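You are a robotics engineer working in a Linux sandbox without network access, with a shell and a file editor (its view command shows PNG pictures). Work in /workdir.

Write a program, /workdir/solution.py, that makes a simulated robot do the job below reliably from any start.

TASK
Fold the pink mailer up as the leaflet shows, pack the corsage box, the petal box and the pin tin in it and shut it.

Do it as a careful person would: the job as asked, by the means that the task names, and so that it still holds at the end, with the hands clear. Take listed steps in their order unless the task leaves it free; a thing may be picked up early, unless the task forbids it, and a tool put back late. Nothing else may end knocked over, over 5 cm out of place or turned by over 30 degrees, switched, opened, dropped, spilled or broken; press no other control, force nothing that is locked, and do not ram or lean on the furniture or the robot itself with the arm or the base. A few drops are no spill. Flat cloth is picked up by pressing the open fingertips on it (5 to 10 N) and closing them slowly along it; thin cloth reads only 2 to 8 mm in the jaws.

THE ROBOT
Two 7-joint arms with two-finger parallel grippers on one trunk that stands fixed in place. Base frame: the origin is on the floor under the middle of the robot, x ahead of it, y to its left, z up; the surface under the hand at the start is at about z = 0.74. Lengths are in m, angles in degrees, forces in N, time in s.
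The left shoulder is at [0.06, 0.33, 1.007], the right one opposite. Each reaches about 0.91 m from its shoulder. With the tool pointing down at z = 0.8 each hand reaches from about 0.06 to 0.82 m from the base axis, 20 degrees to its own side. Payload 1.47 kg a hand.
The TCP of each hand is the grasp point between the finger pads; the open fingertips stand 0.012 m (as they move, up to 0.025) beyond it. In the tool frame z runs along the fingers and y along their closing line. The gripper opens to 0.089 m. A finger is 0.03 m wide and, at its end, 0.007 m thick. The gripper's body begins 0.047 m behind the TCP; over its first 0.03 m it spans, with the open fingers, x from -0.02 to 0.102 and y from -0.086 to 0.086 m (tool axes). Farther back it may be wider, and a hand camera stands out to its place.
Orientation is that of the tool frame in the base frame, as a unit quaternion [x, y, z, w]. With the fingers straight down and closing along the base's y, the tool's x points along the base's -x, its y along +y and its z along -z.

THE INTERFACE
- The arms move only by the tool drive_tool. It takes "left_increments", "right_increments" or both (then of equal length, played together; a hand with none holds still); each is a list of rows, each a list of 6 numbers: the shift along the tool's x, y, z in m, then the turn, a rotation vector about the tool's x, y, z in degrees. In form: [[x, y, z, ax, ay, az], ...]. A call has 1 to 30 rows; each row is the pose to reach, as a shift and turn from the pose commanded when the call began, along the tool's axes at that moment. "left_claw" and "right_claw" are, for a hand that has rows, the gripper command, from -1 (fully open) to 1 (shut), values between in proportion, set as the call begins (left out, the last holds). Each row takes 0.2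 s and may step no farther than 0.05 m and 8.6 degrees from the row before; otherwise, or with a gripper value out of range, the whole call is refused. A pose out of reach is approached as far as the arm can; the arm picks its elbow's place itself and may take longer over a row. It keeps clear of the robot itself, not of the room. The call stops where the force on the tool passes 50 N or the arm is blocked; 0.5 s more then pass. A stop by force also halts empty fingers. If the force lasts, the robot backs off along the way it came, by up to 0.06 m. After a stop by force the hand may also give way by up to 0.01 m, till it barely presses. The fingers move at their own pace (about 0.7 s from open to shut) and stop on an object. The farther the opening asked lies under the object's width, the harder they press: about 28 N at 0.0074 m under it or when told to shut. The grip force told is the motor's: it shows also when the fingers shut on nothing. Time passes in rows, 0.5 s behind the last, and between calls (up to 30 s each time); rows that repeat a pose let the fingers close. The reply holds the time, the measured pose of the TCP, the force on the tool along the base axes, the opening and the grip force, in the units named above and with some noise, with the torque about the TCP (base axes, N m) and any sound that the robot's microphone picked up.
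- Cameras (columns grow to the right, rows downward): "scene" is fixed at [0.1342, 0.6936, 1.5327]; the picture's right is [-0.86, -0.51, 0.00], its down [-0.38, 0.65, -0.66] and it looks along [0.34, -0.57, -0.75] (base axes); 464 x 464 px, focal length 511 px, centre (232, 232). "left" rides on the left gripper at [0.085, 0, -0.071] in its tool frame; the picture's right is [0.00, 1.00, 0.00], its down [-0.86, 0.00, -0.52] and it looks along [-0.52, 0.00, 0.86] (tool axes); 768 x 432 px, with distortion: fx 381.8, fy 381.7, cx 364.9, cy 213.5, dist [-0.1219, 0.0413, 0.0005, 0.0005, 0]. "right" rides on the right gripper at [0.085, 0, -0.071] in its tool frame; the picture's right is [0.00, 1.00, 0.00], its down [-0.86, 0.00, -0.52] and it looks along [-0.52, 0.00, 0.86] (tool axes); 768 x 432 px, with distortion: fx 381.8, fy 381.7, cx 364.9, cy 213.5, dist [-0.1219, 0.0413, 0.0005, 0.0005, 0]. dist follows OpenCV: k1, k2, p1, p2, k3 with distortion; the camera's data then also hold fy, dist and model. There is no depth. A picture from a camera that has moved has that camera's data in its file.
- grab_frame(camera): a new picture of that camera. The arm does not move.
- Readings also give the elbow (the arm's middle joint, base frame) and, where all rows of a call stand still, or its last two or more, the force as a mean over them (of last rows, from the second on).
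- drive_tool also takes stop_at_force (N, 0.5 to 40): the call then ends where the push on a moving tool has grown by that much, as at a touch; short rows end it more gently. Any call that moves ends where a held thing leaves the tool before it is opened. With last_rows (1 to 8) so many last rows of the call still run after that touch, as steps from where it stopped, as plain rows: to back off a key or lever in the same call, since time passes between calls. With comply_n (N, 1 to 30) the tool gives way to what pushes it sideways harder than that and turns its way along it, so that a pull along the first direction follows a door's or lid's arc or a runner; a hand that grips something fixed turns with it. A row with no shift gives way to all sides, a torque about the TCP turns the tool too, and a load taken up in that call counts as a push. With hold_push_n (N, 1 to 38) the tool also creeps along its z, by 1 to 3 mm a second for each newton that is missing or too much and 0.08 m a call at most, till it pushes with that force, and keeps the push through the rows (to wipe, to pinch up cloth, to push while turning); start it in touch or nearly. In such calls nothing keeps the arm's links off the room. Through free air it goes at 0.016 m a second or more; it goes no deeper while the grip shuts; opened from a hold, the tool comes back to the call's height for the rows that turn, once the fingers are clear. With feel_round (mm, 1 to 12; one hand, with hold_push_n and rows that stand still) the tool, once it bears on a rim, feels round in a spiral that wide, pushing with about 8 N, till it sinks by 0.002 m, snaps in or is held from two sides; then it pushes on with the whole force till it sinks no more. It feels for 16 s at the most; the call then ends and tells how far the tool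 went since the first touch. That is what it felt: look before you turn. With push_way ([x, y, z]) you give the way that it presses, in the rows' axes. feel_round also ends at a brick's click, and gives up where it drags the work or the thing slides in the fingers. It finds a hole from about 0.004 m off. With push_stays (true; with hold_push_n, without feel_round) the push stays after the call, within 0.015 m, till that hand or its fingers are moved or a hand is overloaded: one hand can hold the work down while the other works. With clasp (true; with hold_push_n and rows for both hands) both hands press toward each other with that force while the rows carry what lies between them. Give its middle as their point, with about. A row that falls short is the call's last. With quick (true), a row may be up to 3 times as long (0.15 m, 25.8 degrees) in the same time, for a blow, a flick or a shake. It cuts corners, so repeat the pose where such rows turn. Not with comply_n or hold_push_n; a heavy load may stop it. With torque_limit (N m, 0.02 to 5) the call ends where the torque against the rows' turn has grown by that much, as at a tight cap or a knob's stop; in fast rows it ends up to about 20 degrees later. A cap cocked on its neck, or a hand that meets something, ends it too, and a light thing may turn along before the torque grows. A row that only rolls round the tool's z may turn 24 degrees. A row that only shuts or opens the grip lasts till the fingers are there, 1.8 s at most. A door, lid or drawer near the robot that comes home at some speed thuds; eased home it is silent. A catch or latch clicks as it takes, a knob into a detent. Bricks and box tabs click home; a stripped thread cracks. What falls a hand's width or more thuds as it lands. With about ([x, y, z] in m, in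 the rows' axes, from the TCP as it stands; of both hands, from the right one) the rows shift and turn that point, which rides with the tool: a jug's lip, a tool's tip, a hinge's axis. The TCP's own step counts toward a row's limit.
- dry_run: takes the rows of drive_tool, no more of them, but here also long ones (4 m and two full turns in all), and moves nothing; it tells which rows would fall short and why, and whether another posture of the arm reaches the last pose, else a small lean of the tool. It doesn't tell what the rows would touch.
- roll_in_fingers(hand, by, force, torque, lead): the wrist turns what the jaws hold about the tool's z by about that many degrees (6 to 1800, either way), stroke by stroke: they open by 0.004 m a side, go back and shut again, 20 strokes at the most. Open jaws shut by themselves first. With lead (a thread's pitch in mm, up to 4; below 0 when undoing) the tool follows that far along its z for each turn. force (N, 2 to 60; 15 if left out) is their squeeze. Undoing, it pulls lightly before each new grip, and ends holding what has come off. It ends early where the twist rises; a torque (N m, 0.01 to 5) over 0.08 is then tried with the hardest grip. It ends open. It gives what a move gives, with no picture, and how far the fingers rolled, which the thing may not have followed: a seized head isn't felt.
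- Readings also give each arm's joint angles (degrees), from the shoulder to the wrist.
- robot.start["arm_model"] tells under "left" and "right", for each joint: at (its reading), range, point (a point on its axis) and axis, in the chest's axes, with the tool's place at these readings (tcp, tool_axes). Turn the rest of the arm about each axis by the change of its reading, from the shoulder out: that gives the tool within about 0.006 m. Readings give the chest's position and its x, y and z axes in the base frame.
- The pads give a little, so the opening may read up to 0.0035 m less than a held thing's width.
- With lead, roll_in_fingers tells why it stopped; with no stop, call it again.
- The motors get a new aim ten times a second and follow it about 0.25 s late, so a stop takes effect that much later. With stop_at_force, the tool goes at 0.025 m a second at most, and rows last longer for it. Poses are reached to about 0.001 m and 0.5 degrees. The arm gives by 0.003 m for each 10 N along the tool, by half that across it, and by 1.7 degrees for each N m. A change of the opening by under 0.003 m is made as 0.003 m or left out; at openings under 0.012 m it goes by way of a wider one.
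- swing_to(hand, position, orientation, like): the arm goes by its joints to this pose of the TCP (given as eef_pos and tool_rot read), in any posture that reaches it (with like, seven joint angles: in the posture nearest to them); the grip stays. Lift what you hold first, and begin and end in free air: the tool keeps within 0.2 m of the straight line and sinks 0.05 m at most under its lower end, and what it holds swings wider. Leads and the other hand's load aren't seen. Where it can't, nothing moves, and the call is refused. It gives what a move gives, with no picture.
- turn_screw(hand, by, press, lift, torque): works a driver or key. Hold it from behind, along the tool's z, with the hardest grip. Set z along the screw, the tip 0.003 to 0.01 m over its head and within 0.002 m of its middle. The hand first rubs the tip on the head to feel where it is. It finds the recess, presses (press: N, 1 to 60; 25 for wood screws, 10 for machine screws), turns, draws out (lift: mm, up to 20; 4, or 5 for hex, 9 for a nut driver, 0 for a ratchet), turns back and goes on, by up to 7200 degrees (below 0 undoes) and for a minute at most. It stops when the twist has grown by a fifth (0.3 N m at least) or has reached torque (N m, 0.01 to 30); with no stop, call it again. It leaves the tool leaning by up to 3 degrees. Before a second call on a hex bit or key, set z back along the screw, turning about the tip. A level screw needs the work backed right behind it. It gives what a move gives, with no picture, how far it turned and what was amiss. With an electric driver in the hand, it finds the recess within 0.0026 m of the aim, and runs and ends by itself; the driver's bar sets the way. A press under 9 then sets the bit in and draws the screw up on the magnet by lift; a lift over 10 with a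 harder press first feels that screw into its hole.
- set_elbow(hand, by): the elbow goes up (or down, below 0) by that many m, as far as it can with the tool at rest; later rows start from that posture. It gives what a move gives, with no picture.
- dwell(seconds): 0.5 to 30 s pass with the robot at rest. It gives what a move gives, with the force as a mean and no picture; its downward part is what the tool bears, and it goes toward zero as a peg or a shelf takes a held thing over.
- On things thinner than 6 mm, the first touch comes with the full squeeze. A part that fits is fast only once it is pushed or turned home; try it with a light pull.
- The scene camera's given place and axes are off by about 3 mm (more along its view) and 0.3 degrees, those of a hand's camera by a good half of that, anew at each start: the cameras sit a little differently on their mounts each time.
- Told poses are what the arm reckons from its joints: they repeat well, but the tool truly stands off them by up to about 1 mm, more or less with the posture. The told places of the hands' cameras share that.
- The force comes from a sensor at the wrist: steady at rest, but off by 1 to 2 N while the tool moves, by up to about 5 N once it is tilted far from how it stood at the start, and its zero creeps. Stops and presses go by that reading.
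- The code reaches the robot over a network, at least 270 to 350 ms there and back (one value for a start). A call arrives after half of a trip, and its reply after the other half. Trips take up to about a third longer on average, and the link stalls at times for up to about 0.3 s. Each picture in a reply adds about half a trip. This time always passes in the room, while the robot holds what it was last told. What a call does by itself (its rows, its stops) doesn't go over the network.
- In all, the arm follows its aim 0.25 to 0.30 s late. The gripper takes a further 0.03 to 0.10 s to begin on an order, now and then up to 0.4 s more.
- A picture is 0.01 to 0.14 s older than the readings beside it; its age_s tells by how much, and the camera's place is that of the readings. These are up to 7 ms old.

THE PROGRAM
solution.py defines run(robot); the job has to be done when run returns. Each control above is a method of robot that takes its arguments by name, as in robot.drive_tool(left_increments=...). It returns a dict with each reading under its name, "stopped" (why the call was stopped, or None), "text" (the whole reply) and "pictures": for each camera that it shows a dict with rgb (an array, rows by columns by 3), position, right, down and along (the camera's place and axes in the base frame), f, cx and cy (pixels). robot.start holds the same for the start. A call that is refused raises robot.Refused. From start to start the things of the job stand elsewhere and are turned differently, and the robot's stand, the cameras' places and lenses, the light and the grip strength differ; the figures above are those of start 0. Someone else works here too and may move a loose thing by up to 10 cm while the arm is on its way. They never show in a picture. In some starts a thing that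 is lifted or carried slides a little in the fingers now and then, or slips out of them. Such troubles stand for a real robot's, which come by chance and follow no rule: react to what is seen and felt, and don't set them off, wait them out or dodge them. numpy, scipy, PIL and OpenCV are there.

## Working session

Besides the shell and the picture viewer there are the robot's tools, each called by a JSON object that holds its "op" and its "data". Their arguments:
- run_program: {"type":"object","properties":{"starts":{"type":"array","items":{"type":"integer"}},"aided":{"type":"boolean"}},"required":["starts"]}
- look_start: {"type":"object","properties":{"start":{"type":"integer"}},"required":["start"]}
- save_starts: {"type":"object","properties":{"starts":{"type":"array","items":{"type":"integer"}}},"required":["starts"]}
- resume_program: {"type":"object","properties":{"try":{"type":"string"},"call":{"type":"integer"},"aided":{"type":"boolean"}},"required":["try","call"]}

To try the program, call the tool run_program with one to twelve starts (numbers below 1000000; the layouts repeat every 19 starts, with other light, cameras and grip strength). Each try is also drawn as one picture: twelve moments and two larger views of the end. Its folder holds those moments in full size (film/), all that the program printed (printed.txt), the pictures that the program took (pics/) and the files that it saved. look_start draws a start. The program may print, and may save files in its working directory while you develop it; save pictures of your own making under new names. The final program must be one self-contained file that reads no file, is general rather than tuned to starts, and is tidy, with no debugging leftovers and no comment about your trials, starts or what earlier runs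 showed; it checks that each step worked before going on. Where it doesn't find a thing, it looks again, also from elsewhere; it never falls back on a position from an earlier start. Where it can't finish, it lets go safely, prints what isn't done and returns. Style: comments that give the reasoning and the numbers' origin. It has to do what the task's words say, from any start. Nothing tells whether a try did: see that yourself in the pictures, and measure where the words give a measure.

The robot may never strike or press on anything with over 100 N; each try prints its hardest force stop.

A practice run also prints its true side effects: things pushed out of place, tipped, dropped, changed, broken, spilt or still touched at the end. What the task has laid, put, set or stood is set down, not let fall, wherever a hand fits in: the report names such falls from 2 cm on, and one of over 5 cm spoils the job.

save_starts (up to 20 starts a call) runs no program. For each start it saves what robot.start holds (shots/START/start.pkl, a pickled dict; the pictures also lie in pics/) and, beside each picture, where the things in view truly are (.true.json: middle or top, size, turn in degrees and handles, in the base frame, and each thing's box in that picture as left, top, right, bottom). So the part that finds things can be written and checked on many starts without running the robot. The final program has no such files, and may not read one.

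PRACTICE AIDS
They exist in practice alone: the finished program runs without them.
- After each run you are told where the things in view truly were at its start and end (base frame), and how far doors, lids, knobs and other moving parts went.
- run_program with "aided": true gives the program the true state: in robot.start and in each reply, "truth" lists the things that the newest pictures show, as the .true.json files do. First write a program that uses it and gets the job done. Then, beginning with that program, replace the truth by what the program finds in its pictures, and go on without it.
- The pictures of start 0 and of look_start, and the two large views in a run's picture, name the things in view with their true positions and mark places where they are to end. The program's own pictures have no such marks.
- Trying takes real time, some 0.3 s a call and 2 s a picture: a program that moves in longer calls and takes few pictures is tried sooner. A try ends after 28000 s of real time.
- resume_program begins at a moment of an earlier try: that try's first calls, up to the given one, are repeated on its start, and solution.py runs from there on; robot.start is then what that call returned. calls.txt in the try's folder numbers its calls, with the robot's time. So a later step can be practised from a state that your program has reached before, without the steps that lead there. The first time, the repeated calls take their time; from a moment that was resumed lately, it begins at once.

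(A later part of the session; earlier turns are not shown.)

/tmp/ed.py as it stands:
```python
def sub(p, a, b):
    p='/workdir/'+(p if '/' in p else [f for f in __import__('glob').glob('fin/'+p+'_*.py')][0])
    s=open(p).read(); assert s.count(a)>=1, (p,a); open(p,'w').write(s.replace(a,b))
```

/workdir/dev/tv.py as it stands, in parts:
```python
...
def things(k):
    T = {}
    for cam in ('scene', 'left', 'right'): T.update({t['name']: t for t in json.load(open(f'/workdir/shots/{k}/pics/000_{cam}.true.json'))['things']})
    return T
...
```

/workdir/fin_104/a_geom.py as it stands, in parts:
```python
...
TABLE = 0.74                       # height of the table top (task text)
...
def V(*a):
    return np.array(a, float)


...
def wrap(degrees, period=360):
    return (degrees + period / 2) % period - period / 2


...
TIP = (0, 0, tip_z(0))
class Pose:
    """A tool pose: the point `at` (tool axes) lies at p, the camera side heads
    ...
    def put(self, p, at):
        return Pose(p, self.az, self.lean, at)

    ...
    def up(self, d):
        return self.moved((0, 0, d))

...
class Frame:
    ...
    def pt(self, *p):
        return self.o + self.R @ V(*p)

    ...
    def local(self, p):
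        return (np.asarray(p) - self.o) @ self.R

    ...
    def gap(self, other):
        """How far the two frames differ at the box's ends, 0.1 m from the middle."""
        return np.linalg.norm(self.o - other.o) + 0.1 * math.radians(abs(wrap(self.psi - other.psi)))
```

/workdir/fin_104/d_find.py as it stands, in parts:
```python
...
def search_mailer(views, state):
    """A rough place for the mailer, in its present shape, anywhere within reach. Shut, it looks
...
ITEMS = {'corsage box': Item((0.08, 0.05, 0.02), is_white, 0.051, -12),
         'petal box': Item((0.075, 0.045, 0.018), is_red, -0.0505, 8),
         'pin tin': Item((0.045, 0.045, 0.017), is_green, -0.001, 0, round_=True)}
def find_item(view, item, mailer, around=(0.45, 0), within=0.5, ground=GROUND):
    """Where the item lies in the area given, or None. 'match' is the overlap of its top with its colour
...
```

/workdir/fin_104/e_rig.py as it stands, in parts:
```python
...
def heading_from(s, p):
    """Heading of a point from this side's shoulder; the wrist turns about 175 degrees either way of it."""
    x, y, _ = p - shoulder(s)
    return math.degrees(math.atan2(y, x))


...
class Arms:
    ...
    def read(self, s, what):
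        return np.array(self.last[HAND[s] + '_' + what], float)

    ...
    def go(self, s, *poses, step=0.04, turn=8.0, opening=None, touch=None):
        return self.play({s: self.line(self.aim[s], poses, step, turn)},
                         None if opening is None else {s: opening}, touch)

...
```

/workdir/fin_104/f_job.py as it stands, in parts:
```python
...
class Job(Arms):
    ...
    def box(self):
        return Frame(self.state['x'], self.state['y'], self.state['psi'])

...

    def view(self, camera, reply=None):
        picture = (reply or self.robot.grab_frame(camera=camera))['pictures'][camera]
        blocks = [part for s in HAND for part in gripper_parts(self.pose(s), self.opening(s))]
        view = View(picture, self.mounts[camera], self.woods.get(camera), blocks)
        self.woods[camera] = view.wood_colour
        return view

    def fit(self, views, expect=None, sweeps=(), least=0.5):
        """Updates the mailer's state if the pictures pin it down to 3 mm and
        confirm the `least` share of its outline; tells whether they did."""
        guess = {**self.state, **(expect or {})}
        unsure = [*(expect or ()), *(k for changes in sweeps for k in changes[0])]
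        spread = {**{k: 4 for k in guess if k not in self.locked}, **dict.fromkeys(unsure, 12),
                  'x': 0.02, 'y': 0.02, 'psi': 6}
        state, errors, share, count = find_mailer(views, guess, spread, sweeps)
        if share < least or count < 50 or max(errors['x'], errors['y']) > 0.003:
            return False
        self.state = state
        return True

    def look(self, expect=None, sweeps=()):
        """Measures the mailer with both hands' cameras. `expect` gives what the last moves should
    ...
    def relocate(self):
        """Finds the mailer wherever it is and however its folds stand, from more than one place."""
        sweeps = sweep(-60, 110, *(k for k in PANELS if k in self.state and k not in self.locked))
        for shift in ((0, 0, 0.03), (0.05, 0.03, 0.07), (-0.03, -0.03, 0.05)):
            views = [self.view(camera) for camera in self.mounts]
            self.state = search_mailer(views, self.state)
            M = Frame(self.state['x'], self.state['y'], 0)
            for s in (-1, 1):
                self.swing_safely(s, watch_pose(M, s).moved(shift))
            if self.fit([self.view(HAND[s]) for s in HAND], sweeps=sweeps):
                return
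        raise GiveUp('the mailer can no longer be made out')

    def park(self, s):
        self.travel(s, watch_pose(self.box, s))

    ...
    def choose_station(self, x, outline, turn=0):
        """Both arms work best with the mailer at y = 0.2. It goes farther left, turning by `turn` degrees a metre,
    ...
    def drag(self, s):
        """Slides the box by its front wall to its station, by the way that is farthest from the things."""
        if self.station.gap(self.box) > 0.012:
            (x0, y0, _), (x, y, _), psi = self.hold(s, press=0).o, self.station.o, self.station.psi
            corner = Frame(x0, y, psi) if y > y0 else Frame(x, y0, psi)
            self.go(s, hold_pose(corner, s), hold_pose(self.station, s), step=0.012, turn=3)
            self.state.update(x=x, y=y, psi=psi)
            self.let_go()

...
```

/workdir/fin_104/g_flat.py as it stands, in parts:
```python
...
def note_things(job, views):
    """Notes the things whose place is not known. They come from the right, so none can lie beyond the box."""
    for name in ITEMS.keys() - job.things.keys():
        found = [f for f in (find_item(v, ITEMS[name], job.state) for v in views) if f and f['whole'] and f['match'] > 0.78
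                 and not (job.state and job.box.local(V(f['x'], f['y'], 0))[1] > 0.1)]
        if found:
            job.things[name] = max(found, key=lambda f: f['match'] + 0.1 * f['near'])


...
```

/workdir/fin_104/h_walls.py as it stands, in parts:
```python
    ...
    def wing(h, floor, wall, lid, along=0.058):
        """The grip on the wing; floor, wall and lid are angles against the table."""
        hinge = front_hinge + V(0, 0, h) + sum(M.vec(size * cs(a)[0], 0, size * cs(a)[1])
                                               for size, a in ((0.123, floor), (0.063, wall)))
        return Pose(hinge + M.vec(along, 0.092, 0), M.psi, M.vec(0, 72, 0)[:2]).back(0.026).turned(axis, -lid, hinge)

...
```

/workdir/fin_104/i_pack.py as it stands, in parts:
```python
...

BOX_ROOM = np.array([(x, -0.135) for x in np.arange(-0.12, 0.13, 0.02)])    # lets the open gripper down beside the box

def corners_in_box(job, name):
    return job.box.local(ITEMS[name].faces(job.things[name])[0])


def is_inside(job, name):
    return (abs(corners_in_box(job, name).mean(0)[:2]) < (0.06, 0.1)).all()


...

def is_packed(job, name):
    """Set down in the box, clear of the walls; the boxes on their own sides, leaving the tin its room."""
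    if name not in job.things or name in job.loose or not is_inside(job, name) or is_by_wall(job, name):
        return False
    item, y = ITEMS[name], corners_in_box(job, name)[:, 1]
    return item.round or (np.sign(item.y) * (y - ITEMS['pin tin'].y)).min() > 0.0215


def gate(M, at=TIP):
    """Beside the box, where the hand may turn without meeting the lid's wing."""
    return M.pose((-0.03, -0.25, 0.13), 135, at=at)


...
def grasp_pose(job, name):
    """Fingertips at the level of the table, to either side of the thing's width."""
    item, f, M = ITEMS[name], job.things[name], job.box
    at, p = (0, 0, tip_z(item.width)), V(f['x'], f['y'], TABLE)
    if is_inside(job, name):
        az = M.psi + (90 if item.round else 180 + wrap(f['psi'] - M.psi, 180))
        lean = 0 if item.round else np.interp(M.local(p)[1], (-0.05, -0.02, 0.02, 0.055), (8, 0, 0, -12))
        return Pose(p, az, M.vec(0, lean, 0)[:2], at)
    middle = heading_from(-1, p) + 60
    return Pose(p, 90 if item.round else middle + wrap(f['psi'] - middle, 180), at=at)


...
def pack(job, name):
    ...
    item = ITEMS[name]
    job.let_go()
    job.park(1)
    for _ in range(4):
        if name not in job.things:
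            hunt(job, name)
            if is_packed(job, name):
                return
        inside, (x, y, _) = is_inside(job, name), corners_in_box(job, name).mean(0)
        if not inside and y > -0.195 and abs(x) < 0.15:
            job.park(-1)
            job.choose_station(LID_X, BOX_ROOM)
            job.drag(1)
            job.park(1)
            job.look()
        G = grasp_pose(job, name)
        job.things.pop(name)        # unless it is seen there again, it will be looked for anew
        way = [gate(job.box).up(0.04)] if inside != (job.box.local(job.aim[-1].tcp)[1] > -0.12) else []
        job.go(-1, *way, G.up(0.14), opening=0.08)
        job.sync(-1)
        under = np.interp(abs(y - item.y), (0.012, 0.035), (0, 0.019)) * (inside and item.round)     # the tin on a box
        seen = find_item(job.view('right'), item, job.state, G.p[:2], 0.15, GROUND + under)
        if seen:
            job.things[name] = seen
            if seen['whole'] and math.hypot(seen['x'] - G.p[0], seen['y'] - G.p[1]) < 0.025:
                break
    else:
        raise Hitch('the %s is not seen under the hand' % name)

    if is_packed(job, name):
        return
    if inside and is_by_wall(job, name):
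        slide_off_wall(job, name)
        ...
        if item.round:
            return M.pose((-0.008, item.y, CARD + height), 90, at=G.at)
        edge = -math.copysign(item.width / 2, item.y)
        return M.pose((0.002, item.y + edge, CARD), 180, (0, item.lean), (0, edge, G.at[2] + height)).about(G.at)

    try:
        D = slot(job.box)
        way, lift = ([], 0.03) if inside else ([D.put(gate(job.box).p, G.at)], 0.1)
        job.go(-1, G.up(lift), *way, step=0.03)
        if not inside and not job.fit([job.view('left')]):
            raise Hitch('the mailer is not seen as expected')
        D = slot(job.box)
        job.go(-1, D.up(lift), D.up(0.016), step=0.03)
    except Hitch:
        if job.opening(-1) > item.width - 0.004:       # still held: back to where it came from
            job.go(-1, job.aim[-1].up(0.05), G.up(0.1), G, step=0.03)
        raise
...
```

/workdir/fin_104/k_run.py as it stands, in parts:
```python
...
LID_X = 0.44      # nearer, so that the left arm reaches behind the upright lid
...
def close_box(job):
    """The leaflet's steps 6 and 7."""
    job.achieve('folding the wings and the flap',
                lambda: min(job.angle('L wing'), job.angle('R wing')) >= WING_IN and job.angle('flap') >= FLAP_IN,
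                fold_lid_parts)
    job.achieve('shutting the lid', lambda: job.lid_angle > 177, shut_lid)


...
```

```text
truly, at the end (base frame, m): pink mailer middle [0.446, 0.209, 0.741], turned -90.0 degrees; pink mailer left wall top middle [0.446, 0.309, 0.804], turned to 93.5 degrees (shut 90.0, open 0.0); pink mailer left outer wall middle [0.446, 0.312, 0.773], turned to 89.6 degrees (shut 90.0, open 0.0); pink mailer left lid wing middle [0.447, 0.301, 0.779], turned to 89.0 degrees (shut 90.0, open 0.0); pink mailer left inner wall middle [0.446, 0.305, 0.773], turned to 85.9 degrees (shut 90.0, open 0.0); pink mailer right wall top middle [0.446, 0.109, 0.804], turned to 92.7 degrees (shut 90.0, open 0.0); pink mailer lid middle [0.447, 0.209, 0.802], turned to 91.5 degrees (shut 90.0, open 0.0); pink mailer back wall middle [0.507, 0.209, 0.773], turned to 90.7 degrees (shut 90.0, open 0.0); pink mailer right outer wall middle [0.446, 0.105, 0.773], turned to 89.6 degrees (shut 90.0, open 0.0); pink mailer tuck flap middle [0.388, 0.209, 0.772], turned to 88.1 degrees (shut 90.0, open 0.0); pink mailer front wall middle [0.385, 0.209, 0.773], turned to 89.7 degrees (shut 90.0, open 0.0); pink mailer right inner wall middle [0.446, 0.112, 0.773], turned to 86.6 degrees (shut 90.0, open 0.0); pink mailer right lid wing middle [0.447, 0.122, 0.779], turned to 103.2 degrees (shut 90.0, open 0.0); order board middle [0.533, -0.214, 0.743], turned 93.0 degrees
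truly, parts that move: pink mailer right lid wing turns from 90 (shut) to 0 (open) degrees: 0 at the start, 0 to 172 on the way, 103.2 at the end; pink mailer right back ear turns from 90 (shut) to 0 (open) degrees: 0 at the start, -40.4 to 159.1 on the way, 89.6 at the end; pink mailer tuck flap turns from 90 (shut) to 0 (open) degrees: -0 at the start, -0 to 147.9 on the way, 88.1 at the end; pink mailer back wall turns from 90 (shut) to 0 (open) degrees: -0 at the start, -0.2 to 163.1 on the way, 90.7 at the end; pink mailer left back ear turns from 90 (shut) to 0 (open) degrees: 0 at the start, -78.8 to 159.7 on the way, 89.6 at the end; pink mailer left outer wall turns from 90 (shut) to 0 (open) degrees: 0 at the start, 0 to 90.4 on the way, 89.6 at the end; pink mailer lid turns from 90 (shut) to 0 (open) degrees: 0 at the start, -78.9 to 91.5 on the way, 91.5 at the end; pink mailer left wall top turns from 90 (shut) to 0 (open) degrees: 0 at the start, 0 to 99.3 on the way, 93.5 at the end
The mailer is folded, packed and shut.

start 154: the program ran to its end; ended at 724 s after 346 calls; force stops 0; side effects: none; picture: runs/104_start154/film.png
truly, at the start (base frame, m): pink mailer middle [0.372, 0.109, 0.741], turned -110.0 degrees; corsage box middle [0.432, -0.273, 0.756], turned 82.0 degrees; pink mailer inside top [0.375, 0.108, 0.743], turned -110.0 degrees; petal box middle [0.516, -0.285, 0.755], turned 82.0 degrees; pin tin middle [0.6, -0.296, 0.754], turned 82.0 degrees; pink mailer back wall middle [0.459, 0.078, 0.741], turned to -0.0 degrees (shut 90.0, open 0.0); pink mailer left back ear middle [0.501, 0.198, 0.741], turned to 0.0 degrees (shut 90.0, open 0.0); pink mailer left outer wall middle [0.417, 0.236,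 0.741], turned to 0.0 degrees (shut 90.0, open 0.0); pink mailer lid middle [0.545, 0.047, 0.741], turned to 0.0 degrees (shut 90.0, open 0.0); pink mailer left wall top middle [0.428, 0.269, 0.741], turned to 0.0 degrees (shut 90.0, open 0.0); pink mailer left lid wing middle [0.585, 0.156, 0.741], turned to 0.0 degrees (shut 90.0, open 0.0); pink mailer front wall middle [0.284, 0.14, 0.741], turned to 0.0 degrees (shut 90.0, open 0.0); pink mailer left inner wall middle [0.44, 0.301, 0.741], turned to 0.0 degrees (shut 90.0, open 0.0); pink mailer left front ear middle [0.328, 0.26, 0.741], turned to -0.0 degrees (shut 90.0, open 0.0); pink mailer right back ear middle [0.415, -0.042, 0.741], turned to 0.0 degrees (shut 90.0, open 0.0); pink mailer right outer wall middle [0.326, -0.018, 0.741], turned to 0.0 degrees (shut 90.0, open 0.0)
truly, at the end (base frame, m): pink mailer middle [0.443, 0.205, 0.741], turned -90.0 degrees; pink mailer left wall top middle [0.443, 0.305, 0.804], turned to 92.7 degrees (shut 90.0, open 0.0); pink mailer left outer wall middle [0.443, 0.309, 0.773], turned to 89.6 degrees (shut 90.0, open 0.0); pink mailer left lid wing middle [0.443, 0.297, 0.779], turned to 89.0 degrees (shut 90.0, open 0.0); pink mailer left inner wall middle [0.443, 0.301, 0.773], turned to 86.6 degrees (shut 90.0, open 0.0); pink mailer right wall top middle [0.443, 0.105, 0.804], turned to 92.5 degrees (shut 90.0, open 0.0); pink mailer lid middle [0.443, 0.205, 0.802], turned to 91.5 degrees (shut 90.0, open 0.0); pink mailer right outer wall middle [0.443, 0.101, 0.773], turned to 89.6 degrees (shut 90.0, open 0.0); pink mailer tuck flap middle [0.384, 0.205, 0.772], turned to 88.1 degrees (shut 90.0, open 0.0); pink mailer back wall middle [0.504,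 0.205, 0.773], turned to 90.7 degrees (shut 90.0, open 0.0); pink mailer front wall middle [0.381, 0.205, 0.773], turned to 89.7 degrees (shut 90.0, open 0.0); pink mailer right inner wall middle [0.443, 0.109, 0.773], turned to 86.8 degrees (shut 90.0, open 0.0); pink mailer right lid wing middle [0.443, 0.118, 0.779], turned to 103.2 degrees (shut 90.0, open 0.0); order board middle [0.516, -0.285, 0.743], turned 82.0 degrees
truly, parts that move: pink mailer back wall turns from 90 (shut) to 0 (open) degrees: -0 at the start, -0.3 to 163.4 on the way, 90.7 at the end; pink mailer left back ear turns from 90 (shut) to 0 (open) degrees: 0 at the start, -78.8 to 155.7 on the way, 89.5 at the end; pink mailer left outer wall turns from 90 (shut) to 0 (open) degrees: 0 at the start, 0 to 90.4 on the way, 89.6 at the end; pink mailer lid turns from 90 (shut) to 0 (open) degrees: 0 at the start, -78.7 to 91.5 on the way, 91.5 at the end; pink mailer left wall top turns from 90 (shut) to 0 (open) degrees: 0 at the start, 0 to 98.7 on the way, 92.7 at the end; pink mailer left lid wing turns from 90 (shut) to 0 (open) degrees: 0 at the start, 0 to 163.8 on the way, 89 at the end; pink mailer front wall turns from 90 (shut) to 0 (open) degrees: 0 at the start, 0 to 161.4 on the way, 89.7 at the end; pink mailer left inner wall turns from 90 (shut) to 0 (open) degrees: 0 at the start, 0 to 108.7 on the way, 86.6 at the end
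The mailer is folded, packed and shut.

start 155: the program ran to its end; ended at 1021 s after 612 calls; force stops 0; side effects: none; picture: runs/104_start155/film.png
truly, at the start (base frame, m): pink mailer middle [0.479, 0.035, 0.741], turned -137.0 degrees; corsage box middle [0.33, -0.241, 0.756], turned 68.0 degrees; pink mailer inside top [0.481, 0.032, 0.743], turned -137.0 degrees; petal box middle [0.41, -0.272, 0.755], turned 68.0 degrees; pin tin middle [0.489, -0.304, 0.754], turned 68.0 degrees; pink mailer front wall middle [0.415, 0.102, 0.741], turned to 0.0 degrees (shut 90.0, open 0.0); pink mailer left front ear middle [0.508, 0.189, 0.741], turned to -0.0 degrees (shut 90.0, open 0.0); pink mailer left outer wall middle [0.577, 0.128, 0.741], turned to 0.0 degrees (shut 90.0, open 0.0); pink mailer back wall middle [0.543, -0.033, 0.741], turned to -0.0 degrees (shut 90.0, open 0.0); pink mailer right front ear middle [0.323, 0.014, 0.741], turned to -0.0 degrees (shut 90.0, open 0.0); pink mailer left wall top middle [0.602, 0.152, 0.741], turned to 0.0 degrees (shut 90.0, open 0.0); pink mailer right outer wall middle [0.381, -0.058, 0.741], turned to 0.0 degrees (shut 90.0, open 0.0); order board middle [0.41, -0.272, 0.743], turned 68.0 degrees; pink mailer left back ear middle [0.634, 0.056, 0.741], turned to 0.0 degrees (shut 90.0, open 0.0); pink mailer left inner wall middle [0.627, 0.175, 0.741], turned to 0.0 degrees (shut 90.0, open 0.0); pink mailer right wall top middle [0.355, -0.082, 0.741], turned to 0.0 degrees (shut 90.0, open 0.0)
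truly, at the end (base frame, m): pink mailer middle [0.44, 0.37, 0.741], turned -90.0 degrees; corsage box middle [0.441, 0.418, 0.753], turned -179.0 degrees; pink mailer inside top [0.444, 0.37, 0.743], turned -90.0 degrees; petal box middle [0.441, 0.32, 0.752], turned 180.0 degrees; pin tin middle [0.434, 0.368, 0.751], turned -99.0 degrees; pink mailer right lid wing middle [0.516, 0.255, 0.864], turned to -0.8 degrees (shut 90.0, open 0.0); pink mailer tuck flap middle [0.536, 0.37, 0.948], turned to 0.0 degrees (shut 90.0, open 0.0); pink mailer right wall top middle [0.44, 0.27, 0.804], turned to 92.3 degrees (shut 90.0, open 0.0); pink mailer lid middle [0.516, 0.37, 0.863], turned to -13.0 degrees (shut 90.0, open 0.0); pink mailer right outer wall middle [0.44, 0.267, 0.773], turned to 89.6 degrees (shut 90.0, open 0.0); pink mailer right back ear middle [0.474, 0.27, 0.772], turned to 89.5 degrees (shut 90.0, open 0.0); pink mailer right inner wall middle [0.44, 0.274, 0.773], turned to 87.0 degrees (shut 90.0, open 0.0); pink mailer right front ear middle [0.406, 0.27, 0.772], turned to 89.5 degrees (shut 90.0, open 0.0); pink mailer left lid wing middle [0.513, 0.486, 0.864], turned to 6.6 degrees (shut 90.0, open 0.0); pink mailer back wall middle [0.502, 0.37, 0.773], turned to 89.8 degrees (shut 90.0, open 0.0); pink mailer front wall middle [0.379, 0.37, 0.773], turned to 89.6 degrees (shut 90.0, open 0.0)
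truly, parts that move: pink mailer front wall turns from 90 (shut) to 0 (open) degrees: 0 at the start, 0 to 160.2 on the way, 89.6 at the end; pink mailer left front ear turns from 90 (shut) to 0 (open) degrees: -0 at the start, -74.6 to 167.3 on the way, 89.5 at the end; pink mailer left outer wall turns from 90 (shut) to 0 (open) degrees: 0 at the start, 0 to 90.4 on the way, 89.6 at the end; pink mailer back wall turns from 90 (shut) to 0 (open) degrees: -0 at the start, -0.2 to 163.3 on the way, 89.8 at the end; pink mailer right front ear turns from 90 (shut) to 0 (open) degrees: -0 at the start, -74.6 to 168.9 on the way, 89.5 at the end; pink mailer left wall top turns from 90 (shut) to 0 (open) degrees: 0 at the start, 0 to 99 on the way, 93 at the end; pink mailer right outer wall turns from 90 (shut) to 0 (open) degrees: 0 at the start, 0 to 90.4 on the way, 89.6 at the end; pink mailer left back ear turns from 90 (shut) to 0 (open) degrees: 0 at the start, -78.8 to 158.6 on the way, 89.5 at the end
folding the right ears: trying again
packing the pin tin: stopped in row 4 (right hand): the held thing left the tool; the commanded pose is now the measured one; looking again
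packing the pin tin: trying again
packing the pin tin: a finger came down on the pin tin; looking again
packing the pin tin: trying again
packing the pin tin: a finger came down on the pin tin; looking again
packing the pin tin: trying again
packing the pin tin: a finger came down on the pin tin; looking again
packing the pin tin: trying again
packing the pin tin: a finger came down on the pin tin; looking again
packing the pin tin: trying again
packing the petal box: out of reach, approached as far as the arm can: row 5 (row 5: the arm is stretched; short by 0.017 m and 3.0 degrees); looking again
packing the petal box: out of reach, approached as far as the arm can: row 1 (row 1: the arm is stretched; short by 0.021 m and 0.0 degrees); looking again
packing the petal box: out of reach, approached as far as the arm can: row 1 (row 1: the arm is stretched; short by 0.017 m and 0.0 degrees); looking again
packing the petal box: swing_to was refused: it found no way there; nothing moved; looking again
packing the petal box: trying again
packing the petal box: out of reach, approached as far as the arm can: row 5 (row 5: the arm is stretched; short by 0.017 m and 3.0 degrees); looking again
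packing the petal box: out of reach, approached as far as the arm can: row 1 (row 1: the arm is stretched; short by 0.029 m and 0.0 degrees); looking again
packing the petal box: out of reach, approached as far as the arm can: row 1 (row 1: the arm is stretched; short by 0.022 m and 0.0 degrees); looking again
packing the petal box: trying again
packing the petal box: out of reach, approached as far as the arm can: row 5 (row 5: the arm is stretched; short by 0.017 m and 3.0 degrees); looking again
packing the petal box: swing_to was refused: it found no way there; nothing moved; looking again
Stopped: packing the petal box did not work. Not done: packing, shutting the mailer.

start 156: the program ran to its end; ended at 767 s after 365 calls; force stops 0; side effects: none; picture: runs/104_start156/film.png
truly, at the start (base frame, m): pink mailer middle [0.585, 0.284, 0.741], turned -40.0 degrees; corsage box middle [0.614, -0.275, 0.756], turned -147.0 degrees; pink mailer inside top [0.588, 0.287, 0.743], turned -40.0 degrees; petal box middle [0.567, -0.204, 0.755], turned -147.0 degrees; pin tin middle [0.52, -0.133, 0.754], turned -147.0 degrees; order board middle [0.567, -0.204, 0.743], turned -147.0 degrees; pink mailer left front ear middle [0.429, 0.295, 0.741], turned to -0.0 degrees (shut 90.0, open 0.0); pink mailer front wall middle [0.526, 0.213, 0.741], turned to 0.0 degrees (shut 90.0, open 0.0); pink mailer left outer wall middle [0.482, 0.37, 0.741], turned to 0.0 degrees (shut 90.0, open 0.0); pink mailer left wall top middle [0.455, 0.393, 0.741], turned to 0.0 degrees (shut 90.0, open 0.0); pink mailer left inner wall middle [0.429, 0.415, 0.741], turned to 0.0 degrees (shut 90.0, open 0.0); pink mailer right front ear middle [0.624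, 0.132, 0.741], turned to -0.0 degrees (shut 90.0, open 0.0); pink mailer left back ear middle [0.546, 0.436, 0.741], turned to 0.0 degrees (shut 90.0, open 0.0); pink mailer back wall middle [0.645, 0.355, 0.741], turned to -0.0 degrees (shut 90.0, open 0.0); pink mailer right outer wall middle [0.689, 0.197, 0.741], turned to 0.0 degrees (shut 90.0, open 0.0); pink mailer right wall top middle [0.715, 0.175, 0.741], turned to 0.0 degrees (shut 90.0, open 0.0)
truly, at the end (base frame, m): pink mailer middle [0.45, 0.208, 0.741], turned -90.0 degrees; pink mailer left wall top middle [0.449, 0.308, 0.804], turned to 92.7 degrees (shut 90.0, open 0.0); pink mailer left outer wall middle [0.449, 0.311, 0.773], turned to 89.6 degrees (shut 90.0, open 0.0); pink mailer left inner wall middle [0.449, 0.304, 0.773], turned to 86.6 degrees (shut 90.0, open 0.0); pink mailer left lid wing middle [0.45, 0.299, 0.779], turned to 90.9 degrees (shut 90.0, open 0.0); pink mailer right wall top middle [0.451, 0.107, 0.804], turned to 92.5 degrees (shut 90.0, open 0.0); pink mailer lid middle [0.451, 0.208, 0.802], turned to 91.5 degrees (shut 90.0, open 0.0); pink mailer right outer wall middle [0.451, 0.104, 0.773], turned to 89.6 degrees (shut 90.0, open 0.0); pink mailer back wall middle [0.511, 0.208, 0.773], turned to 90.7 degrees (shut 90.0, open 0.0); pink mailer tuck flap middle [0.391, 0.207, 0.772], turned to 88.1 degrees (shut 90.0, open 0.0); pink mailer front wall middle [0.388, 0.207, 0.773], turned to 89.7 degrees (shut 90.0, open 0.0); pink mailer right inner wall middle [0.451, 0.111, 0.773], turned to 86.9 degrees (shut 90.0, open 0.0); pink mailer right lid wing middle [0.451, 0.121, 0.779], turned to 103.2 degrees (shut 90.0, open 0.0); order board middle [0.567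, -0.204, 0.743], turned -147.0 degrees
truly, parts that move: pink mailer left front ear turns from 90 (shut) to 0 (open) degrees: -0 at the start, -78.8 to 164.8 on the way, 89.5 at the end; pink mailer front wall turns from 90 (shut) to 0 (open) degrees: 0 at the start, -0.3 to 161.6 on the way, 89.7 at the end; pink mailer left outer wall turns from 90 (shut) to 0 (open) degrees: 0 at the start, 0 to 90.4 on the way, 89.6 at the end; pink mailer left wall top turns from 90 (shut) to 0 (open) degrees: 0 at the start, 0 to 98.7 on the way, 92.7 at the end; pink mailer left inner wall turns from 90 (shut) to 0 (open) degrees: 0 at the start, 0 to 109.1 on the way, 86.6 at the end; pink mailer right front ear turns from 90 (shut) to 0 (open) degrees: -0 at the start, -78.8 to 166.8 on the way, 89.5 at the end; pink mailer left back ear turns from 90 (shut) to 0 (open) degrees: 0 at the start, -78.8 to 155.5 on the way, 89.6 at the end; pink mailer back wall turns from 90 (shut) to 0 (open) degrees: -0 at the start, -0.2 to 162.9 on the way, 90.7 at the end
The mailer is folded, packed and shut.

start 157: the program ran to its end; ended at 754 s after 357 calls; force stops 0; side effects: none; picture: runs/104_start157/film.png
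truly, at the start (base frame, m): pink mailer middle [0.473, 0.147, 0.741], turned -62.0 degrees; corsage box middle [0.603, -0.161, 0.756], turned -25.0 degrees; pink mailer inside top [0.477, 0.149, 0.743], turned -62.0 degrees; petal box middle [0.567, -0.239, 0.755], turned -25.0 degrees; pin tin middle [0.532, -0.316, 0.754], turned -25.0 degrees; order board middle [0.567, -0.239, 0.743], turned -25.0 degrees; pink mailer front wall middle [0.391, 0.103, 0.741], turned to 0.0 degrees (shut 90.0, open 0.0); pink mailer right front ear middle [0.452, -0.008, 0.741], turned to -0.0 degrees (shut 90.0, open 0.0); pink mailer right outer wall middle [0.537, 0.028, 0.741], turned to 0.0 degrees (shut 90.0, open 0.0); pink mailer back wall middle [0.555, 0.191, 0.741], turned to -0.0 degrees (shut 90.0, open 0.0); pink mailer right wall top middle [0.553, -0.003, 0.741], turned to 0.0 degrees (shut 90.0, open 0.0); pink mailer right inner wall middle [0.57, -0.033, 0.741], turned to 0.0 degrees (shut 90.0, open 0.0); pink mailer left front ear middle [0.332, 0.216, 0.741], turned to -0.0 degrees (shut 90.0, open 0.0); pink mailer left outer wall middle [0.41, 0.266, 0.741], turned to 0.0 degrees (shut 90.0, open 0.0); pink mailer right back ear middle [0.614, 0.078, 0.741], turned to 0.0 degrees (shut 90.0, open 0.0); pink mailer left wall top middle [0.393, 0.297, 0.741], turned to 0.0 degrees (shut 90.0, open 0.0)
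truly, at the end (base frame, m): pink mailer middle [0.45, 0.21, 0.741], turned -89.0 degrees; pink mailer left wall top middle [0.449, 0.31, 0.804], turned to 92.8 degrees (shut 90.0, open 0.0); pink mailer left outer wall middle [0.449, 0.314, 0.773], turned to 89.6 degrees (shut 90.0, open 0.0); pink mailer left lid wing middle [0.449, 0.303, 0.779], turned to 89.0 degrees (shut 90.0, open 0.0); pink mailer left inner wall middle [0.449, 0.307, 0.773], turned to 86.6 degrees (shut 90.0, open 0.0); pink mailer right wall top middle [0.451, 0.11, 0.805], turned to 90.3 degrees (shut 90.0, open 0.0); pink mailer lid middle [0.451, 0.21, 0.802], turned to 91.5 degrees (shut 90.0, open 0.0); pink mailer back wall middle [0.511, 0.211, 0.773], turned to 90.7 degrees (shut 90.0, open 0.0); pink mailer tuck flap middle [0.391, 0.209, 0.772], turned to 88.1 degrees (shut 90.0, open 0.0); pink mailer right outer wall middle [0.451, 0.107, 0.773], turned to 89.6 degrees (shut 90.0, open 0.0); pink mailer front wall middle [0.388, 0.209, 0.773], turned to 89.7 degrees (shut 90.0, open 0.0); pink mailer right inner wall middle [0.451, 0.114, 0.773], turned to 89.0 degrees (shut 90.0, open 0.0); pink mailer right lid wing middle [0.452, 0.124, 0.779], turned to 103.2 degrees (shut 90.0, open 0.0); order board middle [0.567, -0.239, 0.743], turned -25.0 degrees
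truly, parts that move: pink mailer front wall turns from 90 (shut) to 0 (open) degrees: 0 at the start, -0.1 to 160.8 on the way, 89.7 at the end; pink mailer right front ear turns from 90 (shut) to 0 (open) degrees: -0 at the start, -76.7 to 161.1 on the way, 89.5 at the end; pink mailer right outer wall turns from 90 (shut) to 0 (open) degrees: 0 at the start, -0.4 to 90.4 on the way, 89.6 at the end; pink mailer back wall turns from 90 (shut) to 0 (open) degrees: -0 at the start, -0 to 161.9 on the way, 90.7 at the end; pink mailer right wall top turns from 90 (shut) to 0 (open) degrees: 0 at the start, 0 to 99 on the way, 90.3 at the end; pink mailer right inner wall turns from 90 (shut) to 0 (open) degrees: 0 at the start, 0 to 109.3 on the way, 89 at the end; pink mailer left front ear turns from 90 (shut) to 0 (open) degrees: -0 at the start, -76.7 to 162.2 on the way, 89.5 at the end; pink mailer left outer wall turns from 90 (shut) to 0 (open) degrees: 0 at the start, 0 to 90.4 on the way, 89.6 at the end
folding the left ears: trying again
The mailer is folded, packed and shut.
```

```bash
cd /workdir; awk '$1>=275' runs/104_start155/calls.txt | awk '{printf "%s%s", ($1%10==0? " "$1":" : ""), substr($4,1,1)}'; echo; ls runs/104_start155/pics | grep png | awk -F_ '$1>=310' | sed 's/.png//; s/_//; s/eft//; s/ight//; s/cene//' | tr '\n' ' '
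```

```text
dddgg 280:sdgdddddgd 290:ddddgggdsd 300:sggsddggdd 310:ggdggdggsd 320:ggddddddds 330:ggdgdddddd 340:gggssggsdd 350:ggddgddddd 360:dgggssggsd 370:dggddgdddd 380:ddgggssggs 390:ddggddgddd 400:dddgggssgg 410:sddggddgdd 420:dddgdddddg 430:gsddggdddd 440:dddsggdgdd 450:ddddddgggd 460:dddddddddd 470:ddgggddddd 480:dddddddddd 490:ddddddgggs 500:sddddddddd 510:dgggsdsdgg 520:sddddddddd 530:ddgggddddd 540:dddddddddd 550:gggddddddd 560:dddddddddd 570:dddddddggg 580:dsdsggsddd 590:ddddddddgg 600:gddddddddd 610:d
316l 322r 323l 326r 333l 339s 340r 341l 346l 347r 351r 352l 355r 356s 358r 359s 361r 362s 365l 366r 375l 376r 378r 386s 387r 388l 391l 392r 396r 397l 400r 407s 408r 409l 412l 413r 417r 418l 421r 428s 429r 430l 433l 434r 438r 439l 442r 449s 450r 451l 454l 455r 459r 460l 463r 469l 476r 477l 481l 482r 491l 492r 494r 504s 505r 506l 520s 521r 522l 544s 545r 546l 560s 561r 562l 567l 568r 581s 582r 583l 599s 600r 601l 626s 627r 628l 633l 634r 647s 648r 649l 
```

View /workdir/runs/104_start155/film.png

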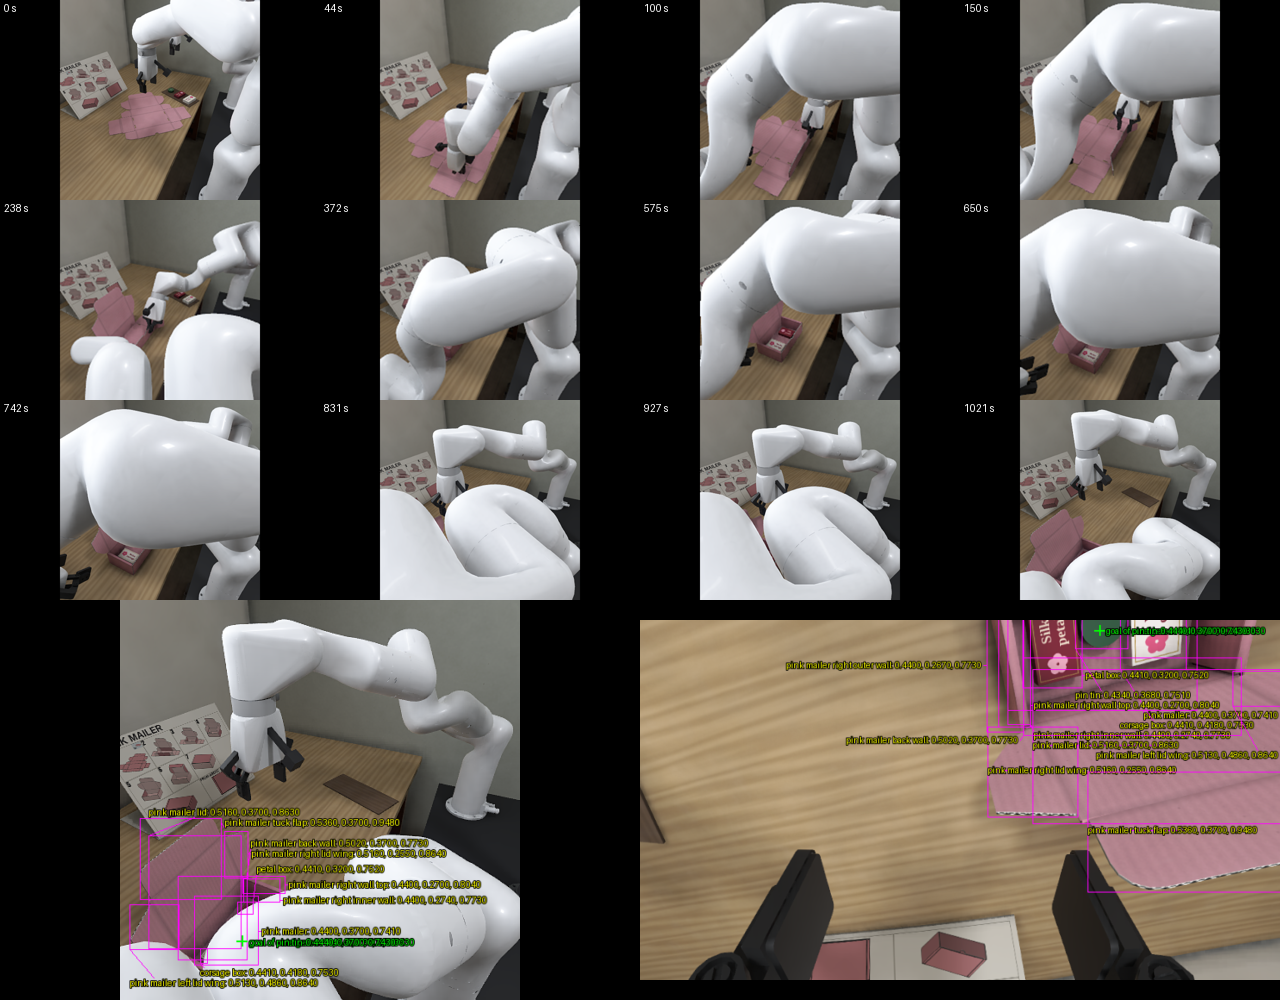

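```bash
cd /workdir; cat > /tmp/sheet.py <<'E'
import sys,glob
from PIL import Image,ImageDraw
d=sys.argv[1]; ns=sys.argv[2:]; W,H=432,243
im=Image.new('RGB',(3*W,H*((len(ns)+2)//3)))
for i,n in enumerate(ns):
    x=Image.open(glob.glob(f'runs/{d}/pics/{int(n):03d}_*.png')[0]).resize((W,H)); ImageDraw.Draw(x).text((4,4),n,fill='yellow'); im.paste(x,(W*(i%3),H*(i//3)))
im.save('/tmp/a.png')
E
python /tmp/sheet.py 104_start155 326 333 346 351 355 358 361 378 400 442 463 476 491 494 505
```

```text
(no output)
```

View /tmp/a.png

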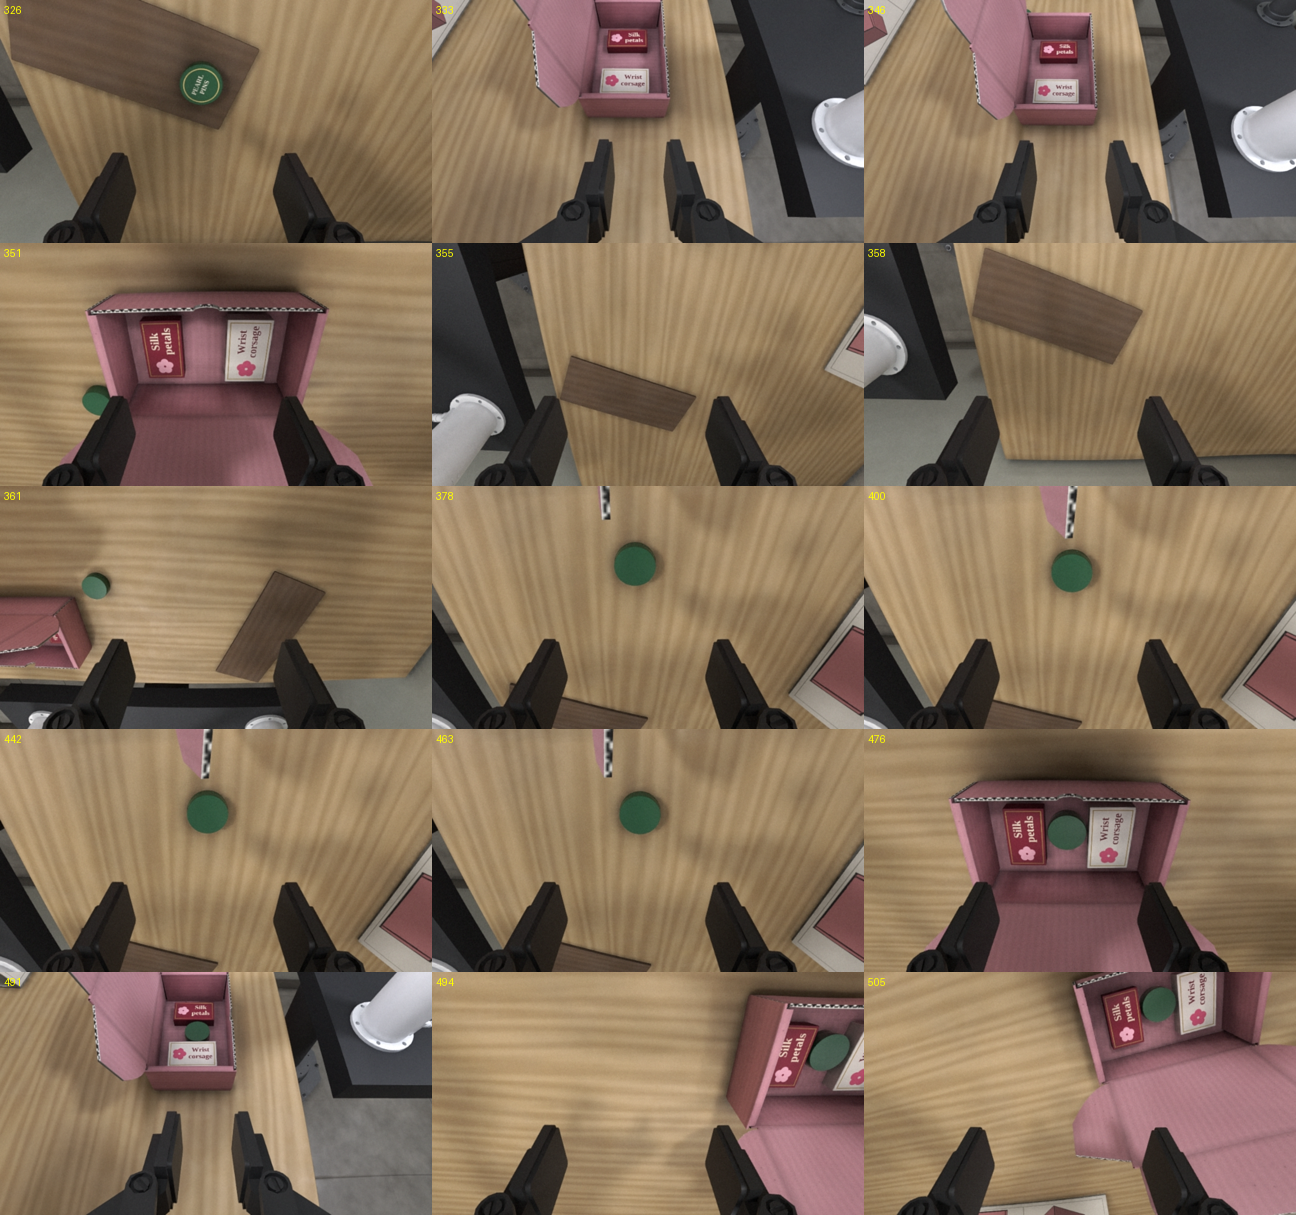

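```bash
cd /workdir; cat > /tmp/e4.py <<'E'
exec(open('/tmp/ed.py').read())
sub('f', """    def view(self, camera, reply=None):""", '''    def update(self, state):
        """Takes on what is newly known of the mailer. The things in it have moved with it."""
        carried = [(self.things[name], self.box) for name in self.things if self.state and is_inside(self, name)]
        self.state = {**self.state, **state}
        for f, old in carried:
            x, y, _ = self.box.pt(*old.local(V(f['x'], f['y'], TABLE)))
            f.update(x=x, y=y, psi=f['psi'] + self.box.psi - old.psi)

    def view(self, camera, reply=None):''')
sub('f', "        self.state = state\n        return True", "        self.update(state)\n        return True")
sub('f', "            self.state = search_mailer(views, self.state)", "            self.update(search_mailer(views, self.state))")
sub('f', "            self.state.update(x=x, y=y, psi=psi)", "            self.update({'x': x, 'y': y, 'psi': psi})")
sub('g', '''"""Notes the things whose place is not known. They come from the right, so none can lie beyond the box."""
    for name in ITEMS.keys() - job.things.keys():
        found = [f for f in (find_item(v, ITEMS[name], job.state) for v in views) if f''', '''"""Notes the things in view. They come from the right, so none can lie beyond the box."""
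    for name, item in ITEMS.items():
        found = [f for f in (find_item(v, item, job.state) for v in views) if f''')
sub('i', "BOX_ROOM = np.array([(x, -0.135)", "BOX_ROOM = np.array([(x, -0.145)")
sub('i', """def is_packed(job, name):""", '''def is_beside(job, name):
    """So near that the hand's camera, which stands out by 0.11 m, could meet the side wall or the lid's wing."""
    x, y, _ = corners_in_box(job, name).mean(0)
    return not is_inside(job, name) and y > (-0.28 if x > 0.02 else -0.25)


def is_packed(job, name):''')
sub('i', """    middle = heading_from(-1, p) + 60
    return Pose(p, 90 if item.round else middle + wrap(f['psi'] - middle, 180), at=at)""",
"""    middle = -60 if is_beside(job, name) else 90 if item.round else heading_from(-1, p) + 60
    return Pose(p, middle if item.round else middle + wrap(f['psi'] - middle, 180), at=at)""")
sub('i', """        inside, (x, y, _) = is_inside(job, name), corners_in_box(job, name).mean(0)
        if not inside and y > -0.195 and abs(x) < 0.15:
            job.park(-1)
            job.choose_station(LID_X, BOX_ROOM)
            job.drag(1)
            job.park(1)
            job.look()
        G = grasp_pose(job, name)
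        job.things.pop(name)        # unless it is seen there again, it will be looked for anew
        way = [gate(job.box).up(0.04)] if inside != (job.box.local(job.aim[-1].tcp)[1] > -0.12) else []
        job.go(-1, *way, G.up(0.14), opening=0.08)
""", """        station = job.choose_station(LID_X, BOX_ROOM)
        if station.o[1] > job.box.o[1] + 0.012 or station.gap(job.box) > 0.04:      # too near a thing, or shifted
            job.park(-1)
            job.drag(1)
            job.park(1)
            job.look()
        inside, beside, y = is_inside(job, name), is_beside(job, name), corners_in_box(job, name)[:, 1].mean()
        G, by = grasp_pose(job, name), gate(job.box).up(0.04)
        job.things.pop(name)        # unless it is seen there again, it will be looked for anew
        way = [by] if inside != (job.box.local(job.aim[-1].tcp)[1] > -0.12) else []
        if beside and abs(G.az - job.aim[-1].az) > 30:
            way = [job.aim[-1].put(by.p, TIP), G.put(by.p, TIP)]
        job.go(-1, *way, G.up(0.14), opening=0.08)
""")
sub('i', """        job.go(-1, G.up(lift), *way, step=0.03)""", """        job.go(-1, G.up(lift), *([G.put(gate(job.box).p, G.at)] if beside else []), *way, step=0.03)""")
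sub('i', """            if seen['whole'] and math.hypot(seen['x'] - G.p[0], seen['y'] - G.p[1]) < 0.025:""",
 """            if seen['whole'] and math.hypot(seen['x'] - G.p[0], seen['y'] - G.p[1]) < 0.025:""")
sub('k', '''    """The leaflet's steps 6 and 7."""
''', '''    """The leaflet's steps 6 and 7."""
    job.choose_station(LID_X, BOX_ROOM)
''')
E
python /tmp/e4.py; sed -n '/^class Frame/,/^class Pose/p' fin/a_geom.py | head -40; sed -n '/def put/,/^$/p' fin/a_geom.py; sed -n '/^def crease_front/,/^def fold_back/p' fin/h_walls.py fin/g_flat.py; sed -n '/^def lift_front/,/^def /p' fin/g_flat.py; awk '$1>=30 && $1<=110' runs/104_start150/calls.txt | awk '{printf "%s%s", ($1%10==0? " "$1":" : ""), substr($4,1,1)}'
```

```text
class Frame:
    """Axes on the table. The mailer's: origin under the middle of its floor,
    x toward the lid, y to the left."""

    def __init__(self, x, y, psi):
        self.o, self.psi, self.R = V(x, y, TABLE), psi, spin((0, 0, 1), psi)

    def pt(self, *p):
        return self.o + self.R @ V(*p)

    def vec(self, *d):
        return self.R @ V(*d)

    def local(self, p):
        return (np.asarray(p) - self.o) @ self.R

    def pose(self, p, az, lean=(0, 0), at=(0, 0, 0)):
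        return Pose(self.pt(*p), az + self.psi, self.R[:2, :2] @ V(*lean), at)

    def gap(self, other):
        """How far the two frames differ at the box's ends, 0.1 m from the middle."""
        return np.linalg.norm(self.o - other.o) + 0.1 * math.radians(abs(wrap(self.psi - other.psi)))
    def put(self, p, at):
        return Pose(p, self.az, self.lean, at)

def crease_front(job, deepest):
    """A fold keeps 0.69 of what it is bent beyond 30 degrees, so the wall must go to 160 to stay upright.
    The left hand pins the floor while a shut right finger bends the wall down to the height given."""
    if job.box.o[0] < crease_station(job).o[0] - 0.02:
        slide_blank(job, job.station)
    M = job.box
    y = np.clip(WORK_Y - M.o[1], -0.04, 0)      # keeps the right wrist off the left shoulder

    def pinning(z):
        return M.pose((0.04, y, z), -90, (20, 20), TIP)

    def bending(angle):
        p = on_front_wall(angle, 0.05, y - 0.02) + V(0, 0, 0.004 * np.clip((angle - 100) / 40, 0, 1))
        return M.pose(p, 90, (-np.clip(170 - angle, 20, 35), -10), (0, 0.006, tip_z(0)))

    first = bending(max(20, job.angle('front') - 20))
    above = M.pose((-0.12, y - 0.06, 0.17), 90, (-20, -10))
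    job.swing(-1, above)
    job.both([pinning(0.1), pinning(0.012)], [first.moved(M.vec(-0.02, 0, z)) for z in (0.05, 0.01)] + [first],
             openings={1: 0, -1: 0})
    job.go(1, pinning(0.004), step=0.003)
    # From about 130 degrees on, the ears lever the floor up; so the pin keeps its force, not its place.
    job.play({1: [job.aim[1]] * 6}, hold_push_n=16, push_stays=True)
    job.go(-1, *(bending(a) for a in np.r_[max(20, job.angle('front') - 20):130:5, 130:161:3]))
    for angle in range(166, 192, 3):       # the arm gives, so the measured height decides
        job.go(-1, bending(angle))
        if job.pose(-1).about(job.aim[-1].at).p[2] < TABLE + deepest or job.push(-1) > 32:
            break
    job.go(-1, *(bending(a) for a in range(angle - 10, 69, -10)), bending(70).up(0.06))
    job.sync(1)
    job.both([pinning(0.012), pinning(0.1), watch_pose(M, 1)], [above])
    job.swing(-1, watch_pose(M, -1))
    # The ears meet the side flaps on the way down and stay bent back.
    job.look({'front': 87, 'L front ear': -36, 'R front ear': -36}, sweep(40, 110, 'front'))
def lift_front(job):
    """No finger gets under flat card on a table. So the left hand slides the front wall 13 mm over the
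    table's edge, onto a waiting finger of the right, which scoops it up, pinches it and bends it upright."""
    M = job.box
    if M.gap(at_edge(job, 0.008)) > 0.014:
        M = slide_blank(job, at_edge(job, 0.008))
    F = Frame(*job.edge.pt(0.125 - 0.013, job.edge.local(M.o)[1], 0)[:2], job.edge.psi)
    w = 0.03
    y = np.clip(0.14 - F.o[1], -0.085, -0.06)     # the wrist has to fit between the trunk and the left shoulder

    def pinching(angle):
        return F.pose((-0.0615, y, 0.0535), 90, (0, -15)).turned(F.vec(0, 1, 0), angle - 90, F.pt(-0.0615, 0, CARD / 2))

    def scooping(angle, tilt, depth):
        return pinching(tilt).put(F.pt(*on_front_wall(angle, 0.063, y)), (0, -w / 2, tip_z(w) - depth))

    def pressing(z):
        return Pose(M.pt(0, -0.03, z), -45, (15, 10), TIP)

    # Only with its elbow at the highest does the right arm clear the trunk and keep its wrist bent for the fold.
    wait = scooping(0, 52, 0.008)
    job.swing(-1, wait.moved((0.1, 0, 0.15)), inward={-1: 0})
    job.both([pressing(0.16).moved((0, 0.12, 0))], [wait.up(0.08)], openings={1: 0, -1: w})
    job.both([pressing(0.06), pressing(0.008)], [wait.up(0.02)])
    job.go(-1, wait, step=0.004, touch=4)
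    # The arm gives 0.5 mm a newton: 8 N slide the blank, and 20 N then hold it against the 5 N of the scoop.
    slid = pressing(-0.001).moved(F.vec(-F.local(M.o)[0] / 0.6 - 0.008, 0, 0))
    job.go(1, pressing(-0.001), slid, slid.up(-0.006), step=0.003)
    job.go(-1, *(scooping(*k) for k in ((8, 46, 0.009), (16, 40, 0.012), (28, 40, 0.022), (40, 40, 0.035))),
           step=0.004, turn=3)
    job.play({-1: job.line(job.aim[-1], [pinching(40)], 0.004) + [pinching(40)] * 3}, {-1: 0})
    job.pinch(-1, 'front wall', most=0.0075)      # the wall may still lie aslant between the pads
    job.state.update(x=F.o[0], front=45)
    job.go(1, slid.up(0.02), watch_pose(F, 1))
    job.go(-1, *(pinching(a).up(0.008 * min(1, (a - 40) / 50)) for a in [*range(45, 106, 5), 90]))

    x, y, _ = crease_station(job).o
    P, left = job.aim[-1].up(0.008), max(0, y - F.o[1])
    job.go(-1, P, P.moved((0, left, 0)), P.moved((x - F.o[0] - 0.02, left, 0)), step=0.015)
    job.release(-1, 0.04, job.aim[-1].up(0.1))
    job.state.update(x=x, y=F.o[1] + left)
    job.swing(-1, watch_pose(job.box, -1))
    job.look({'front': 50}, sweep(0, 90, 'front'))


def crease_front(job, deepest):
 30:ddggggdggd 40:ggsddddddd 50:ddddsggsdd 60:ddddddgggs 70:sdsggsdddd 80:dddddddddd 90:sggdsggddd 100:dddddddddd 110:d
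```

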